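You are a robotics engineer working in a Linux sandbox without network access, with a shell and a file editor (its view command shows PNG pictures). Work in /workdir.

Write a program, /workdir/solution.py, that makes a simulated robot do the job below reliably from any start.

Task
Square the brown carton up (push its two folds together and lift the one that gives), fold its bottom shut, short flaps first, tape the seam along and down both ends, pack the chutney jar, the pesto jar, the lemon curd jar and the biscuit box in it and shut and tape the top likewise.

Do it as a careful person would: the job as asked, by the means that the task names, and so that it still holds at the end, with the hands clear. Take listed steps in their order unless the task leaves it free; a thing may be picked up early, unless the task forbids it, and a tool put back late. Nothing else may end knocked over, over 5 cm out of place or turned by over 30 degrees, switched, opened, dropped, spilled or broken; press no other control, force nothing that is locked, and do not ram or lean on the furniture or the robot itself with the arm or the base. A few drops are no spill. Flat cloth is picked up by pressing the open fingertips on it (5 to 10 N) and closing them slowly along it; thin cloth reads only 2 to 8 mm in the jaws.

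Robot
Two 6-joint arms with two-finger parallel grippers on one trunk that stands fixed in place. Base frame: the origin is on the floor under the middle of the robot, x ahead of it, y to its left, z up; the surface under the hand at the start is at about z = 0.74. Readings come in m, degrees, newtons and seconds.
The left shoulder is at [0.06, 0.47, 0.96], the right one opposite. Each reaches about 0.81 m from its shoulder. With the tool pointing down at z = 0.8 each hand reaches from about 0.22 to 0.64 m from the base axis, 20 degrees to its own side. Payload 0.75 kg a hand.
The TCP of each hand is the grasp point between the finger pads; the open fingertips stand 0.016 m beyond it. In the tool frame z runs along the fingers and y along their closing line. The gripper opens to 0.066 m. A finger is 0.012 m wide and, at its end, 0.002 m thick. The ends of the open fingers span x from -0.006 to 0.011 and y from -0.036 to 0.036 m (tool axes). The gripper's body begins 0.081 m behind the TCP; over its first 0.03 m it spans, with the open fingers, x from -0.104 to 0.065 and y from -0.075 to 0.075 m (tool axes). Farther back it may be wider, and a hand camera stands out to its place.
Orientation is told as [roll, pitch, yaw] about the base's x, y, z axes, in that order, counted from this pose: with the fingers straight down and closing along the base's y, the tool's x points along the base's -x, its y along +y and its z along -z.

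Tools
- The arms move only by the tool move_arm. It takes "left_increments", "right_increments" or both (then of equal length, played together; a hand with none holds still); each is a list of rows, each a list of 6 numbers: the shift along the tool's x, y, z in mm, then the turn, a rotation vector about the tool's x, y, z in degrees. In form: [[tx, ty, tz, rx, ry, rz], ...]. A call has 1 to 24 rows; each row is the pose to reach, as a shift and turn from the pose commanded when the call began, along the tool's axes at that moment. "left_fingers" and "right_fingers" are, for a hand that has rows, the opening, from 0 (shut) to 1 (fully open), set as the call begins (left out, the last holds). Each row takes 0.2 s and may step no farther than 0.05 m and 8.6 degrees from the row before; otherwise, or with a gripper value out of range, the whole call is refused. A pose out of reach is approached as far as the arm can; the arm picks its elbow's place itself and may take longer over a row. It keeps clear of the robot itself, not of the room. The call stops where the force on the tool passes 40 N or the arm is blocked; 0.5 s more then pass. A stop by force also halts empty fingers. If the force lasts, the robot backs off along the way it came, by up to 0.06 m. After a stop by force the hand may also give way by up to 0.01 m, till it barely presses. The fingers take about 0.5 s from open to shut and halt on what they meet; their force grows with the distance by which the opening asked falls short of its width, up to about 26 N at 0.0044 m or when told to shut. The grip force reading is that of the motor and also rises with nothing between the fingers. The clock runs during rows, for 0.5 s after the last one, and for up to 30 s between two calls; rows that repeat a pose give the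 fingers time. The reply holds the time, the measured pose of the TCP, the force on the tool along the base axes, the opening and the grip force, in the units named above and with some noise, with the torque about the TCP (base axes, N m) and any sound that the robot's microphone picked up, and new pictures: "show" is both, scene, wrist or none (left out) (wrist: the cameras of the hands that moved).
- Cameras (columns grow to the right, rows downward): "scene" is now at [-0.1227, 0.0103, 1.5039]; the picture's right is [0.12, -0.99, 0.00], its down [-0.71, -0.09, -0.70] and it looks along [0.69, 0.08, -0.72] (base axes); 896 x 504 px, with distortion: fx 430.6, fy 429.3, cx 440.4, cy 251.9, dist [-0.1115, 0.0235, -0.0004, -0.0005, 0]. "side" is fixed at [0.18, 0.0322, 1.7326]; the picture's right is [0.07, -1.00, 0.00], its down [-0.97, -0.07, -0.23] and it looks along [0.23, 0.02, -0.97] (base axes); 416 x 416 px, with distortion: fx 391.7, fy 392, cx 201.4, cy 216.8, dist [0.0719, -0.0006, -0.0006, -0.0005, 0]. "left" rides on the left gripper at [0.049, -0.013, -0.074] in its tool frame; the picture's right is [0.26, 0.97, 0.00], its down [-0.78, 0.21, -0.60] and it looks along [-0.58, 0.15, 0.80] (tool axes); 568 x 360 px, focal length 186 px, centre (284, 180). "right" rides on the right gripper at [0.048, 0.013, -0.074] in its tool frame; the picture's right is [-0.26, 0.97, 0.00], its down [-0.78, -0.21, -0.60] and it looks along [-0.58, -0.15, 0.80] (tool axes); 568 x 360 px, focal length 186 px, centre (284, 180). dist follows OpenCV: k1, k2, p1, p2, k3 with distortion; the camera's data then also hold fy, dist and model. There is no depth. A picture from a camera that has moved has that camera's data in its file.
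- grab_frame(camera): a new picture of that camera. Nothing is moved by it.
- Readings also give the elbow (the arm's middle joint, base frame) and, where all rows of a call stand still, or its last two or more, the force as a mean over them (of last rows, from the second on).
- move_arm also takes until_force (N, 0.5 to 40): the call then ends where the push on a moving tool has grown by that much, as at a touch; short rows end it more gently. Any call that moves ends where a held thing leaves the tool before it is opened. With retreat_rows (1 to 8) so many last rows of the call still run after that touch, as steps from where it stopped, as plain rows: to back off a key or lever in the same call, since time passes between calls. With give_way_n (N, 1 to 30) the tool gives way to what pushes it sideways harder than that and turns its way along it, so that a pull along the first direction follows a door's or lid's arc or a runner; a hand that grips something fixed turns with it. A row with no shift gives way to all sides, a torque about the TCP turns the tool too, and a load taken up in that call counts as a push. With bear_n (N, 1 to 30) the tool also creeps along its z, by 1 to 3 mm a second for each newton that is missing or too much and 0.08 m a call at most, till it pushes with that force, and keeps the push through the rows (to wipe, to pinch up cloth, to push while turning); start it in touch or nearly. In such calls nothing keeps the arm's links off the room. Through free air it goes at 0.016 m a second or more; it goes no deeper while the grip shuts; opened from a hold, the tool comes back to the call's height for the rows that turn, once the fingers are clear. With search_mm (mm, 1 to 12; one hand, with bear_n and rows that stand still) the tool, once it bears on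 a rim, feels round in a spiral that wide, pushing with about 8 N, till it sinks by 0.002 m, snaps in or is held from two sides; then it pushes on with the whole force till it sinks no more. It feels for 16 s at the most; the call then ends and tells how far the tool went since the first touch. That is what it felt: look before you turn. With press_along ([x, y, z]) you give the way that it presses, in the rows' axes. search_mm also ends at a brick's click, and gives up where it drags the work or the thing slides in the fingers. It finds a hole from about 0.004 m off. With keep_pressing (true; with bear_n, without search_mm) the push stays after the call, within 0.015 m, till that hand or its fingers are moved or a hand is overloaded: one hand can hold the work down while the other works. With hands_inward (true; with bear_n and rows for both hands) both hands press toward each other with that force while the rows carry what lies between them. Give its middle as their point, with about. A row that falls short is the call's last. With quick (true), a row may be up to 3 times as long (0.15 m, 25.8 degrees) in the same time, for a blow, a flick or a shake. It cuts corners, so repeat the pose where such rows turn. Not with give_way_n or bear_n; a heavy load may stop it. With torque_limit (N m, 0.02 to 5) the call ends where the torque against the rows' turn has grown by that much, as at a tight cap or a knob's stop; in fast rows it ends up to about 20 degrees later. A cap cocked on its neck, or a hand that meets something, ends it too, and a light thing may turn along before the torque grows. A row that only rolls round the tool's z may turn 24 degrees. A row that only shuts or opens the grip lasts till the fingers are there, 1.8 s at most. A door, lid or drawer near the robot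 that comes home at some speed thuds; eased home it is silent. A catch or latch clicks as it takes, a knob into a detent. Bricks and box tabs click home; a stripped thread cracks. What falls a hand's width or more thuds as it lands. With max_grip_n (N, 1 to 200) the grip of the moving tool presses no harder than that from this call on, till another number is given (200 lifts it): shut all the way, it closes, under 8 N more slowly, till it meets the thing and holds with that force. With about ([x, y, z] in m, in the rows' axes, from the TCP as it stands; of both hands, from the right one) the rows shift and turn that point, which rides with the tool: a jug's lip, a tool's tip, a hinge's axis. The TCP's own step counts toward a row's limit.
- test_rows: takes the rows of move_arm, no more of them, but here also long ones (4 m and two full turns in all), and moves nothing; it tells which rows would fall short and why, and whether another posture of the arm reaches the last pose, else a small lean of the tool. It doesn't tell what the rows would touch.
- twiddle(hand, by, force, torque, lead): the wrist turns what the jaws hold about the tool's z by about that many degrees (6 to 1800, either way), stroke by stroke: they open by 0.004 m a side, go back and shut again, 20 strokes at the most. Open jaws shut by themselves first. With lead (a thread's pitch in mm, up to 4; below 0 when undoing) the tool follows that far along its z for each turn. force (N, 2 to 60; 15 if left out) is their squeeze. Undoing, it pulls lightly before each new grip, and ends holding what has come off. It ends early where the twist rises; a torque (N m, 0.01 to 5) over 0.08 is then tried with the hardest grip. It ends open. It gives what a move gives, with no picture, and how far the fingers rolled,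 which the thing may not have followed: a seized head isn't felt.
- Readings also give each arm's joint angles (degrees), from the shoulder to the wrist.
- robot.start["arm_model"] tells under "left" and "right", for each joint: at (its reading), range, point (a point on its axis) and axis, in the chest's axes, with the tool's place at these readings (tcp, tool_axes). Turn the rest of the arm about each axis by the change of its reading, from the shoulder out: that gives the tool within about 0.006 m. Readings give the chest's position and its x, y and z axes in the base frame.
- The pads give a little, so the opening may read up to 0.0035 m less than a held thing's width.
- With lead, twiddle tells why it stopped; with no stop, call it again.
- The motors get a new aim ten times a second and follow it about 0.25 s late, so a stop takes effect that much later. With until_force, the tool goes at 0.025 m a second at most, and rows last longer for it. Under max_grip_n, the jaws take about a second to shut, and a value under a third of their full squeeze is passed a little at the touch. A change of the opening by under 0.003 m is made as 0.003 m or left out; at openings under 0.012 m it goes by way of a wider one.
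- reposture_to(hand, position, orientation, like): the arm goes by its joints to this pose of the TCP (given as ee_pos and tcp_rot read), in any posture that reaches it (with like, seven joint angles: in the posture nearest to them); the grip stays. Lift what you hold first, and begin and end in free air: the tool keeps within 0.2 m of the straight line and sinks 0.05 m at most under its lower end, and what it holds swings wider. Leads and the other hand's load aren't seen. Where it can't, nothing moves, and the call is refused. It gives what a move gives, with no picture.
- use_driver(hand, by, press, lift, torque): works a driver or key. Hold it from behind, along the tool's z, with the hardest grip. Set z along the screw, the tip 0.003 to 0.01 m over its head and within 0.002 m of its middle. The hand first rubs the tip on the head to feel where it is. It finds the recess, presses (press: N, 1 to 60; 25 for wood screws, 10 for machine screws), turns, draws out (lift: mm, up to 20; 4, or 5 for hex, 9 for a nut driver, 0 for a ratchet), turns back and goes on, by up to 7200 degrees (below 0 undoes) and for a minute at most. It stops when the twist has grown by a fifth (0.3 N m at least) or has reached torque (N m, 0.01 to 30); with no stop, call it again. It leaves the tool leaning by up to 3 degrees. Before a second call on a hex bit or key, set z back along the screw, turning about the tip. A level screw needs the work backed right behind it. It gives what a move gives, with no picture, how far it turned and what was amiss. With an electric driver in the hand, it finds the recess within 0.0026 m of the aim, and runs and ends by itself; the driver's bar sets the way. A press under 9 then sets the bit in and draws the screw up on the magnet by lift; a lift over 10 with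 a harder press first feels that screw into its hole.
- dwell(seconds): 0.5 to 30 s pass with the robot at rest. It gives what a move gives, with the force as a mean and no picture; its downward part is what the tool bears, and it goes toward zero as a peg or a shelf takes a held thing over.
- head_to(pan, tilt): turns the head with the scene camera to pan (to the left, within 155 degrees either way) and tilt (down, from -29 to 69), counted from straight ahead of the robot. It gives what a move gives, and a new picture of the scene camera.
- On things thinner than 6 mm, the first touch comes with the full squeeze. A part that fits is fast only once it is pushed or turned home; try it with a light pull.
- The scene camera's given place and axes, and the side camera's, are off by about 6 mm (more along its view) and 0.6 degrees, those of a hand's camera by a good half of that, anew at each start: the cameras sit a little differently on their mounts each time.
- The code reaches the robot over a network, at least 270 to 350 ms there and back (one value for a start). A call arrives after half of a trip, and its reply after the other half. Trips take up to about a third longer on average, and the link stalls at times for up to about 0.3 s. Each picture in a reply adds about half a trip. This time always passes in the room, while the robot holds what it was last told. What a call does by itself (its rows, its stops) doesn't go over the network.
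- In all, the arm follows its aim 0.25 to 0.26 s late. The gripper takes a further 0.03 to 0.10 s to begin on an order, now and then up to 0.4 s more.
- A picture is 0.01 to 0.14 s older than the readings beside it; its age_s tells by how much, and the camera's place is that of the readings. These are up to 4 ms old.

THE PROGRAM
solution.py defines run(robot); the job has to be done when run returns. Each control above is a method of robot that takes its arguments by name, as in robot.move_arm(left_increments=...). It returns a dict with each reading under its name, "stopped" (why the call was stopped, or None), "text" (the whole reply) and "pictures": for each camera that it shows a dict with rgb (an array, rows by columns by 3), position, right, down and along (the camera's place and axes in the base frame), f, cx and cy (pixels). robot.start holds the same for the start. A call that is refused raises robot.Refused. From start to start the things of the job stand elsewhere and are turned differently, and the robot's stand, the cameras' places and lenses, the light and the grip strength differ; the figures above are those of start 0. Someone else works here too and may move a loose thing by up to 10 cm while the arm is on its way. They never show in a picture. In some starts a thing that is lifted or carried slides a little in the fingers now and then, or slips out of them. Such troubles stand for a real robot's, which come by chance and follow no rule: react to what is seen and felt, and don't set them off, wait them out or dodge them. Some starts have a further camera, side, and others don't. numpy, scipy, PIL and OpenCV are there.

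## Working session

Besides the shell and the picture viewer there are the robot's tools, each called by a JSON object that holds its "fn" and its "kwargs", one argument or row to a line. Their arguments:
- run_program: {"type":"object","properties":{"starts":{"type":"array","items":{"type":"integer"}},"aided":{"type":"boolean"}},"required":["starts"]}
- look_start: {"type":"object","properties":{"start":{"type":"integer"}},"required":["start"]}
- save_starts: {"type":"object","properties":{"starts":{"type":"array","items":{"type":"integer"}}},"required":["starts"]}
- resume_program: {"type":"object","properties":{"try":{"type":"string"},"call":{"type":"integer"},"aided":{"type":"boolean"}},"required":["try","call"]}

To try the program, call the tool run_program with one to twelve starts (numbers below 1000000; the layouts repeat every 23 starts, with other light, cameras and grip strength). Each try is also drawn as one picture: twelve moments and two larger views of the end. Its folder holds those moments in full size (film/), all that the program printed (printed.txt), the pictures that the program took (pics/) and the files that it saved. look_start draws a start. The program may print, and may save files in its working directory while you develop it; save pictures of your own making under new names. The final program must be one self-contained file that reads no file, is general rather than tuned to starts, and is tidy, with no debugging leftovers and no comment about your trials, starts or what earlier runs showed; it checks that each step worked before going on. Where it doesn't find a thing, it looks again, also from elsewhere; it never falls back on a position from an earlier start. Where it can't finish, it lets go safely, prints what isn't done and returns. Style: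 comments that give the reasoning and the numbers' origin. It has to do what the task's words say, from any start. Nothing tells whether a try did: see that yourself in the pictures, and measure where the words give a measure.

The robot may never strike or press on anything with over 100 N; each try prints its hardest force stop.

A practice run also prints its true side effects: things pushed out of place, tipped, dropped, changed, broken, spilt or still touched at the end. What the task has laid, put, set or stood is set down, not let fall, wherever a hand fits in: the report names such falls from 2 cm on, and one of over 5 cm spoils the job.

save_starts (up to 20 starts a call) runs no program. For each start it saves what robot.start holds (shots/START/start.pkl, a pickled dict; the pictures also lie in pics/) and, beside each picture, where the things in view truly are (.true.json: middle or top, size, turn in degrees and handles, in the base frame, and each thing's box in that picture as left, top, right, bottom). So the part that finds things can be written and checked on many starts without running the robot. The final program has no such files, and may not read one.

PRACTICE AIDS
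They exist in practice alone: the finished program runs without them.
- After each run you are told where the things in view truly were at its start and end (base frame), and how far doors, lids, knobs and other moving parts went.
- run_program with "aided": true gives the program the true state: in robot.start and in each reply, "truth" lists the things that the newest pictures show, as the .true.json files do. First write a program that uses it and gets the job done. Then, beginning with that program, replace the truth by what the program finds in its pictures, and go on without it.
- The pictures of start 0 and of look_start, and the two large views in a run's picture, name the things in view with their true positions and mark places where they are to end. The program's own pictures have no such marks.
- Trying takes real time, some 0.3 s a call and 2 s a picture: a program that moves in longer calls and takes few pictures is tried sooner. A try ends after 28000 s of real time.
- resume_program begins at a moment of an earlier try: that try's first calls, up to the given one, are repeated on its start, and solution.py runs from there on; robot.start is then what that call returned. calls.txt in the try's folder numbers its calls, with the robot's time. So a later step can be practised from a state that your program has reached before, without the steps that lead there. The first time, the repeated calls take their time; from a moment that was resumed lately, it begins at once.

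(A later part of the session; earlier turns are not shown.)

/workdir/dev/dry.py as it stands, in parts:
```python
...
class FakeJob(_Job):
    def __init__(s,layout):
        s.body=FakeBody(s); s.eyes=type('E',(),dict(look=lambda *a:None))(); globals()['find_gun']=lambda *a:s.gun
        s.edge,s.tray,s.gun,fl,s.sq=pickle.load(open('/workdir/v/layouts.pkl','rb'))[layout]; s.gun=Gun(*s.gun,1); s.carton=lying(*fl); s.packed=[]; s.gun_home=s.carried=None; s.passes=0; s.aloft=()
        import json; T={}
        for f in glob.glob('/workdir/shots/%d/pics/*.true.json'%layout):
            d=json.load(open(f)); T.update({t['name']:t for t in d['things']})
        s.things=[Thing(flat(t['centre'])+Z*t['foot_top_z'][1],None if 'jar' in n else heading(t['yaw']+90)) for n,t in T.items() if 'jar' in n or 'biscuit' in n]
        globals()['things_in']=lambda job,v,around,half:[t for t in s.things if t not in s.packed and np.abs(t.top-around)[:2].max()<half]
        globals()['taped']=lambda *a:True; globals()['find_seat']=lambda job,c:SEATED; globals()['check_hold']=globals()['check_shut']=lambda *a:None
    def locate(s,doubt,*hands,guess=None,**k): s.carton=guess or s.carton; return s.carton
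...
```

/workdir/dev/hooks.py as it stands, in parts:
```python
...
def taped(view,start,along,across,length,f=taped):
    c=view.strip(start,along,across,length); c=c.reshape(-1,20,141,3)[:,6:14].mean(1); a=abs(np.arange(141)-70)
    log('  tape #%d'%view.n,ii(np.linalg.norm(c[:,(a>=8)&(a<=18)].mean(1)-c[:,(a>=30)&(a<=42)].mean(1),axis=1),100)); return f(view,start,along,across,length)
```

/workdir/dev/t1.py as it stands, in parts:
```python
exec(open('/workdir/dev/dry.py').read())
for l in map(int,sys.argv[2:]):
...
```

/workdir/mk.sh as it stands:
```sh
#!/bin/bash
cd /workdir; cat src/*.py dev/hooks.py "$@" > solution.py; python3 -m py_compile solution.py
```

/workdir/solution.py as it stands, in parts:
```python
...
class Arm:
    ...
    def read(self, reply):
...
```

```bash
cd /workdir && sed -n 1,200p dev/hooks.py; echo ------; cat dev/x.py; echo ------; cat dev/w.py; echo -----; cat dev/u11.py; echo ----; cat TU
```

```text
# ======================= development hooks =======================
import builtins,pickle,os,glob,sys,traceback,time as _time
np.set_printoptions(precision=4, suppress=True, linewidth=200)
_log=open('log.txt','a') if os.path.exists('.link') else None
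def log(*a):
    builtins.print(*a,file=_log,flush=True) if _log else builtins.print(*a)
A=vec
def ii(v,k=1): return '('+' '.join('%.0f'%(x*k) for x in v)+')'
def true_carton(T,top=False):
    g=lambda n:T.get('brown carton '+n)
    c=T['brown carton']; new=c.get('at',0)
    fresh=lambda n:g(n) is not None and g(n).get('at',0)>=new-3
    w=[n for n in('left wall','back wall','right wall') if fresh(n)] or ['left wall']
    up=unit(A(*g(w[0])['axis'])); corner=g(w[0])['now']; corner=180-corner if w[0]=='back wall' else corner
    for n,sg in(('back bottom',1),('front top',1),('back top',-1),('front bottom',-1)):
        if fresh(n+' flap'): a=A(*g(n+' flap')['axis'])*sg; break
    else: a=heading(c['yaw'])
    a=unit(a-(a@up)*up); ax=np.column_stack([a,np.cross(up,a),up])
    ang=lambda e:[(g(n+' '+e+' flap') or {}).get('now',0) for n in('right','left','back','front')]
    C=Carton(np.zeros(3),ax,corner,ang('bottom'),ang('top')); C.centre=A(*c['centre'])-C.wall(LEFT)[0]
    if top or (top is None and up[2]<-.5):
        C=Carton(C.centre,ax*(-1,1,-1),180-corner,C.lower[[1,0,2,3]],C.upper[[1,0,2,3]])
    return C
def cstr(C): return '%s yaw %.0f tilt %.0f c%.0f u%s'%(ii(C.centre,1000),bearing(C.along),np.degrees(np.arccos(min(1,abs(C.up[2])))),C.corner,ii(C.upper))+(' l'+ii(C.lower) if np.abs(C.lower).max()>4 and np.abs(C.lower-90).max()>4 else '')
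_Body=Body
class Body(_Body):
    def __init__(s,robot):
        _Body.__init__(s,robot); s.n=0; s.T={}; s.time=0; s.note(robot.start)
    def note(s,r):
        for t in r.get('truth') or []: s.T[t['name']]=dict(t,at=s.n)
        s.time=r.get('time_s',s.time)
        if r.get('stopped'): log('STOPPED',s.n,r['stopped'][:110],where())
        ex=[l for l in r['text'].split('\n') if l and not l.startswith(('left_','right_','chest','head pan','time_s','taken','left joints allow','right joints allow','stops so far','stopped in'))]
        if ex: log('  [%d]'%s.n,' | '.join(ex)[:200])
    def call(s,name,**k):
        r=_Body.call(s,name,**k); s.n+=1; s.note(r)
        if name=='move_arm': _trace.write('%d %s %s\n'%(s.n,where(),' '.join('%s%s lag%s F%s g%.1f q5 %.0f'%(a.name[0],ii(a.pose[0]+a.pose[1]@a.nose,1000),ii(a.lag,1000),ii(a.force),a.gap*1000,a.joints[4]) for a in s.arms if a.name+'_increments' in k))); _trace.flush()
        if name=='move_arm' and s.T and where().split(':')[0] in WATCH:
            w=where(); s.call('grab_frame',camera='scene'); o='      T '+cstr(true_carton(s.T,None)).replace('tilt 0 ','').split(' l(')[0] if 'brown carton' in s.T else ''
            if s.right.nose[0]>.05: o+=gun_truth(s)
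            _trace.write(o+'\n')
        return r
WATCH=()
def gun_truth(b):
    t=b.T.get('red tape gun'); R=b.right
    if not t or t['at']<b.n-1 or not t.get('handles'): return ' gun?'
    c=A(*t['centre']); h=A(*t['handles'][0]); Gm=R.pose[1]@GUN_AXES
    d0=Gm@unit(A(.093,.018,0)); d=unit(c-h); ax=np.cross(d0,d); Gt=turn(ax,np.degrees(np.arcsin(np.linalg.norm(ax))))@Gm
    r=c+Gt@A(.141,-.0505,0); C=true_carton(b.T,None); F=squared(C).axes; top=C.centre+Z*(HEIGHT/2+BOARD/2)
    r0=R.pose[0]+R.pose[1]@ROLLER; rg=R.goal[0]+R.goal[1]@ROLLER; phi=lambda G:np.degrees(np.arctan2(-G[2,0],-G[:,0]@F[:,0]))
    if not hasattr(b,'shift'): b.shift=b.job.carton.centre-C.centre
    r0=r0-b.shift; rg=rg-b.shift; dt=R.pose[1].T@d
    return ' | roller%s read%s goal%s phi %.0f %.0f %.0f tool%s seat %.1f %.1f'%(ii((r-top)@F,1000),ii((r0-top)@F,1000),ii((rg-top)@F,1000),phi(Gt),phi(Gm),phi(R.goal[1]@GUN_AXES),ii((r-r0)@R.pose[1]@GUN_AXES,1000),np.degrees(np.arctan2(dt[2],dt[0])),np.degrees(np.arcsin(dt[1])))
_trace=open('trace.txt' if _log else os.devnull,'a')
def where():
    f=sys._getframe(2)
    while f and f.f_code.co_name in('call','send','move','place','settle','grip','travel','feel','note','locate','look','fit','reposture','peek','roll','bend','push_short_flaps','push_flap'): f=f.f_back
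    return '%s:%d'%(f.f_code.co_name,f.f_lineno) if f else ''
_Eyes=Eyes
class Eyes(_Eyes):
    def look(s,camera='scene'):
        v=_Eyes.look(s,camera); v.n=s.body.n; return v
    def fit(s,carton,doubt,views,*a,**k):
        before=pickle.dumps((carton.__dict__,doubt,[(v.n,v.camera,v.joints) for v in views],s.errors,a,k))
        r=_Eyes.fit(s,carton,doubt,views,*a,**k); s.shares=r[1]; s.fits=getattr(s,'fits',0)+1
        with open('fits.pkl' if _log else os.devnull,'ab') as f: pickle.dump((s.body.n,before,s.body.T),f)
        return r
_Job=Job
class Job(_Job):
    def __init__(s,robot):
        _Job.__init__(s,robot); s.hist={}; s.body.job=s
    def locate(s,*a,**k):
        s.eyes.fits=0
        try: C=_Job.locate(s,*a,**k)
        except Failed: s.compare(None); raise
        s.body.__dict__.pop('shift',0); s.compare(C); return C
    def compare(s,C):
        b=s.body; o='#%d %s sh%s%s'%(b.n,where(),ii(s.eyes.shares,100),' x%d'%s.eyes.fits if s.eyes.fits>1 else '')
        if 'brown carton' in b.T:
            t=true_carton(b.T,None); o+=' T '+cstr(t)
            if C: o+=' | d%s r%s c%.0f u%s'%(ii(C.centre-t.centre,1000),ii(rotvec(C.axes@t.axes.T)),C.corner-t.corner,ii(C.upper-t.upper))
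        elif C: o+=' E '+cstr(C)
        log(o)
    def peek(s,tag=''):
        """the truth alone"""
        b=s.body
        if b.T: b.call('grab_frame',camera='scene')
        if 'brown carton' in b.T: log('#%d %s %s T %s'%(b.n,where(),tag,cstr(true_carton(b.T,None))))
    def mark(s,tag):
        b=s.body; own={k:(v.__dict__ if isinstance(v,_Carton) else [t.__dict__ for t in v] if k=='packed' else None if k=='carried' else () if k=='aloft' else tuple(v) if isinstance(v,Gun) else v) for k,v in s.__dict__.items() if k not in('body','eyes','hist')}
        s.hist[tag]=pickle.dumps(dict(n=b.n,T=b.T,own=own,errors=s.eyes.errors,left=b.left.__dict__,right=b.right.__dict__))
        if _log: pickle.dump(s.hist,open('hist.pkl','wb'))
        log('== %s call %d t %.0f'%(tag,b.n,b.time))
    def restore(s,run,tag):
        b=s.body; s.hist=pickle.load(open(glob.glob('/workdir/runs/%s/hist.pkl'%run)[0],'rb')); st=pickle.loads(s.hist[tag])
        b.n=st['n']; b.T=st['T']; s.eyes.errors=st['errors']; s.__dict__.update(st['own'])
        if s.carton: s.carton=Carton(*[s.carton[k] for k in('centre','axes','corner','upper','lower')])
        s.packed=[Thing(t['top'],t['way']) for t in s.packed]
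        s.gun,s.gun_home=[g and Gun(*(*g,1)[:3]) for g in(s.gun,s.gun_home)]
        for a in b.arms: a.__dict__.update(st[a.name])
_Carton=Carton
def dev(robot,steps,resume=None):
    """resume=(run, name of the step to begin with)"""
    job=Job(robot); names=[s.__name__ for s in steps]; names=[n+"'"*names[:i].count(n) for i,n in enumerate(names)]
    if resume: job.restore(*resume)
    try:
        for name,step in list(zip(names,steps))[names.index(resume[1]) if resume else 0:]:
            job.mark(name); step(job)
        job.mark('end'); job.peek('end')
    except Exception as e:
        log('FAILED',job.body.n,repr(e),*['%s:%d'%(f.name,f.lineno) for f in traceback.extract_tb(e.__traceback__)[1:]]); job.peek('failed')
    job.body.call('head_to',pan=150,tilt=-25)
    return job

_take_gun=take_gun
def take_gun(job):
    global GUN_AXES,ROLLER
    GUN_AXES,ROLLER=seated(SEAT); _take_gun(job); b=job.body
    if b.T:
        b.call('grab_frame',camera='right'); b.call('grab_frame',camera='scene'); log('#%d gun'%(b.n-1),gun_truth(b)[-40:],'gap %.1f'%(b.right.gap*1000))
GUN_AXES,ROLLER=seated(SEAT)
_find_seat=find_seat
def find_seat(job,seat):
    global GUN_AXES,ROLLER
    b=job.body; r=_find_seat(job,seat)
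    log('#%d seat %s dz %s'%(b.n,r and round(r,1),r and round((seat-r)*3.5)),gun_truth(b)[-40:] if b.T else '')
    if r: GUN_AXES,ROLLER=seated(r)
    return r
def taped(view,start,along,across,length,f=taped):
    c=view.strip(start,along,across,length); c=c.reshape(-1,20,141,3)[:,6:14].mean(1); a=abs(np.arange(141)-70)
    log('  tape #%d'%view.n,ii(np.linalg.norm(c[:,(a>=8)&(a<=18)].mean(1)-c[:,(a>=30)&(a<=42)].mean(1),axis=1),100)); return f(view,start,along,across,length)
------
WATCH=()
def marked(name):
    f=globals()[name]
    def g(job,*a):
        job.mark(name+"'"*sum(t.rstrip("'")==name for t in job.hist)); return f(job,*a)
    g.__name__=name; globals()[name]=g; return f,g
_m=dict(marked(n) for n in 'get_ready square_up lift_tube fold_flaps fold_short_flaps fold_left_flap fold_right_flap take_gun lay_tape check_tape turn_over spread_flaps pack let_go'.split())
STAGES=tuple((_m.get(s,s),n) for s,n in STAGES)
def print(*a):
    e=sys.exc_info()[1]
    log('**',JOB.body.n,*a,*(['%s:%d'%(f.name,f.lineno) for f in traceback.extract_tb(e.__traceback__)[1:] if f.name!='g'] if e else [])); builtins.print(*a)
def run(robot,resume=None):
    """resume=(run, mark, index of the stage, steps to finish that stage with)"""
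    global JOB; JOB=job=Job(robot); first=0
    try:
        if resume:
            job.restore(*resume[:2]); first=resume[2]
            if len(resume)>3:
                try:
                    for s in resume[3]: s(job)
                    first+=1
                except Failed as e: print(e); let_go(job); look_again(job,STAGES[first][0])
        for stage,name in STAGES[first:LAST]:
            if not see_through(job,stage,name): print('NOT DONE',name); break
        else: print('ALL DONE')
    except Exception as e: print('CRASH',repr(e))
    job.mark('end'); job.peek('end')
    if QUIET: job.body.call('head_to',pan=150,tilt=-25)
LAST=None; QUIET=True
------
WATCH=('lay_tape',)
-----
WATCH=()
LAST=6
_run=run
def run(robot): _run(robot,resume=('135_start162',"pack'",5))
----
#!/bin/bash
# TU run : per pass, top part of the tape trace
python3 - "$@" <<'P'
import sys,re,glob
for d in sorted(glob.glob('/workdir/runs/%s*/'%sys.argv[1])):
    L=open(d+'trace.txt').read().split('\n'); rows=[]; last=-99
    heard={int(m[1]):m[2] for m in re.finditer(r'\[(\d+)\] heard: ([^\n]*)',open(d+'log.txt').read())}
    for i,l in enumerate(L[:-1]):
        m=re.search(r'roller\((.*?)\) read\((.*?)\) goal\((.*?)\) phi (\S+)',L[i+1])
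        if m and l[:1].isdigit() and ' r(' in l:
            n=int(l.split()[0]); T,R,G=([int(x) for x in m[k].split()] for k in(1,2,3))
            if n-last>30: rows.append([])
            r=l[l.index(' r('):]; F=re.search(r'F\((.*?)\)',r)[1].split()
            h=heard.get(n,'').replace('rip','r').replace('snap','S').replace(', ','')
            last=n; rows[-1].append((n,T,R,G,int(F[2]),h,m[4],re.search(r'u\((.*?)\)',L[i+1])[1]))
    for r in rows:
        o=d.split('/')[-2][9:]+' #%d '%r[0][0]
        k=[i for i,x in enumerate(r) if abs(x[3][0]+5)<4]
        if not k: continue
        k=k[0]
        o+='wall '+''.join(x[5] or '-' for x in r[:k] if -116<x[3][0]<-108)+' over '+''.join(x[5] for x in r[:k] if x[3][0]>-100)
        for x in r[k-1:k+1]: o+=' | a%d s%d z%d R%d G%d F%d p%s %s'%(*x[1],x[2][2],x[3][2],x[4],x[6],x[5])
        o+=' u '+r[k][7]+' | '+' '.join('%d,%d:%s'%(x[1][0],x[1][2],x[5]) for x in r[k+1:] if x[5])
        print(o)
P
```

```bash
cd /workdir && python3 - <<'P'
p='dev/hooks.py'; s=open(p).read()
s=s.replace("def taped(view,start,along,across,length,f=taped):","def taped(view,start,along,across,length,f=taped,**k):").replace("return f(view,start,along,across,length)","return f(view,start,along,across,length,**k)")
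open(p,'w').write(s)
p='dev/dry.py'; s=open(p).read()
s=s.replace("globals()['taped']=lambda *a:True","globals()['taped']=lambda *a,**k:True")
open(p,'w').write(s)
P
./mk.sh dev/x.py dev/w.py && tail -5 solution.py
```

```text
    except Exception as e: print('CRASH',repr(e))
    job.mark('end'); job.peek('end')
    if QUIET: job.body.call('head_to',pan=150,tilt=-25)
LAST=None; QUIET=True
WATCH=('lay_tape',)
```

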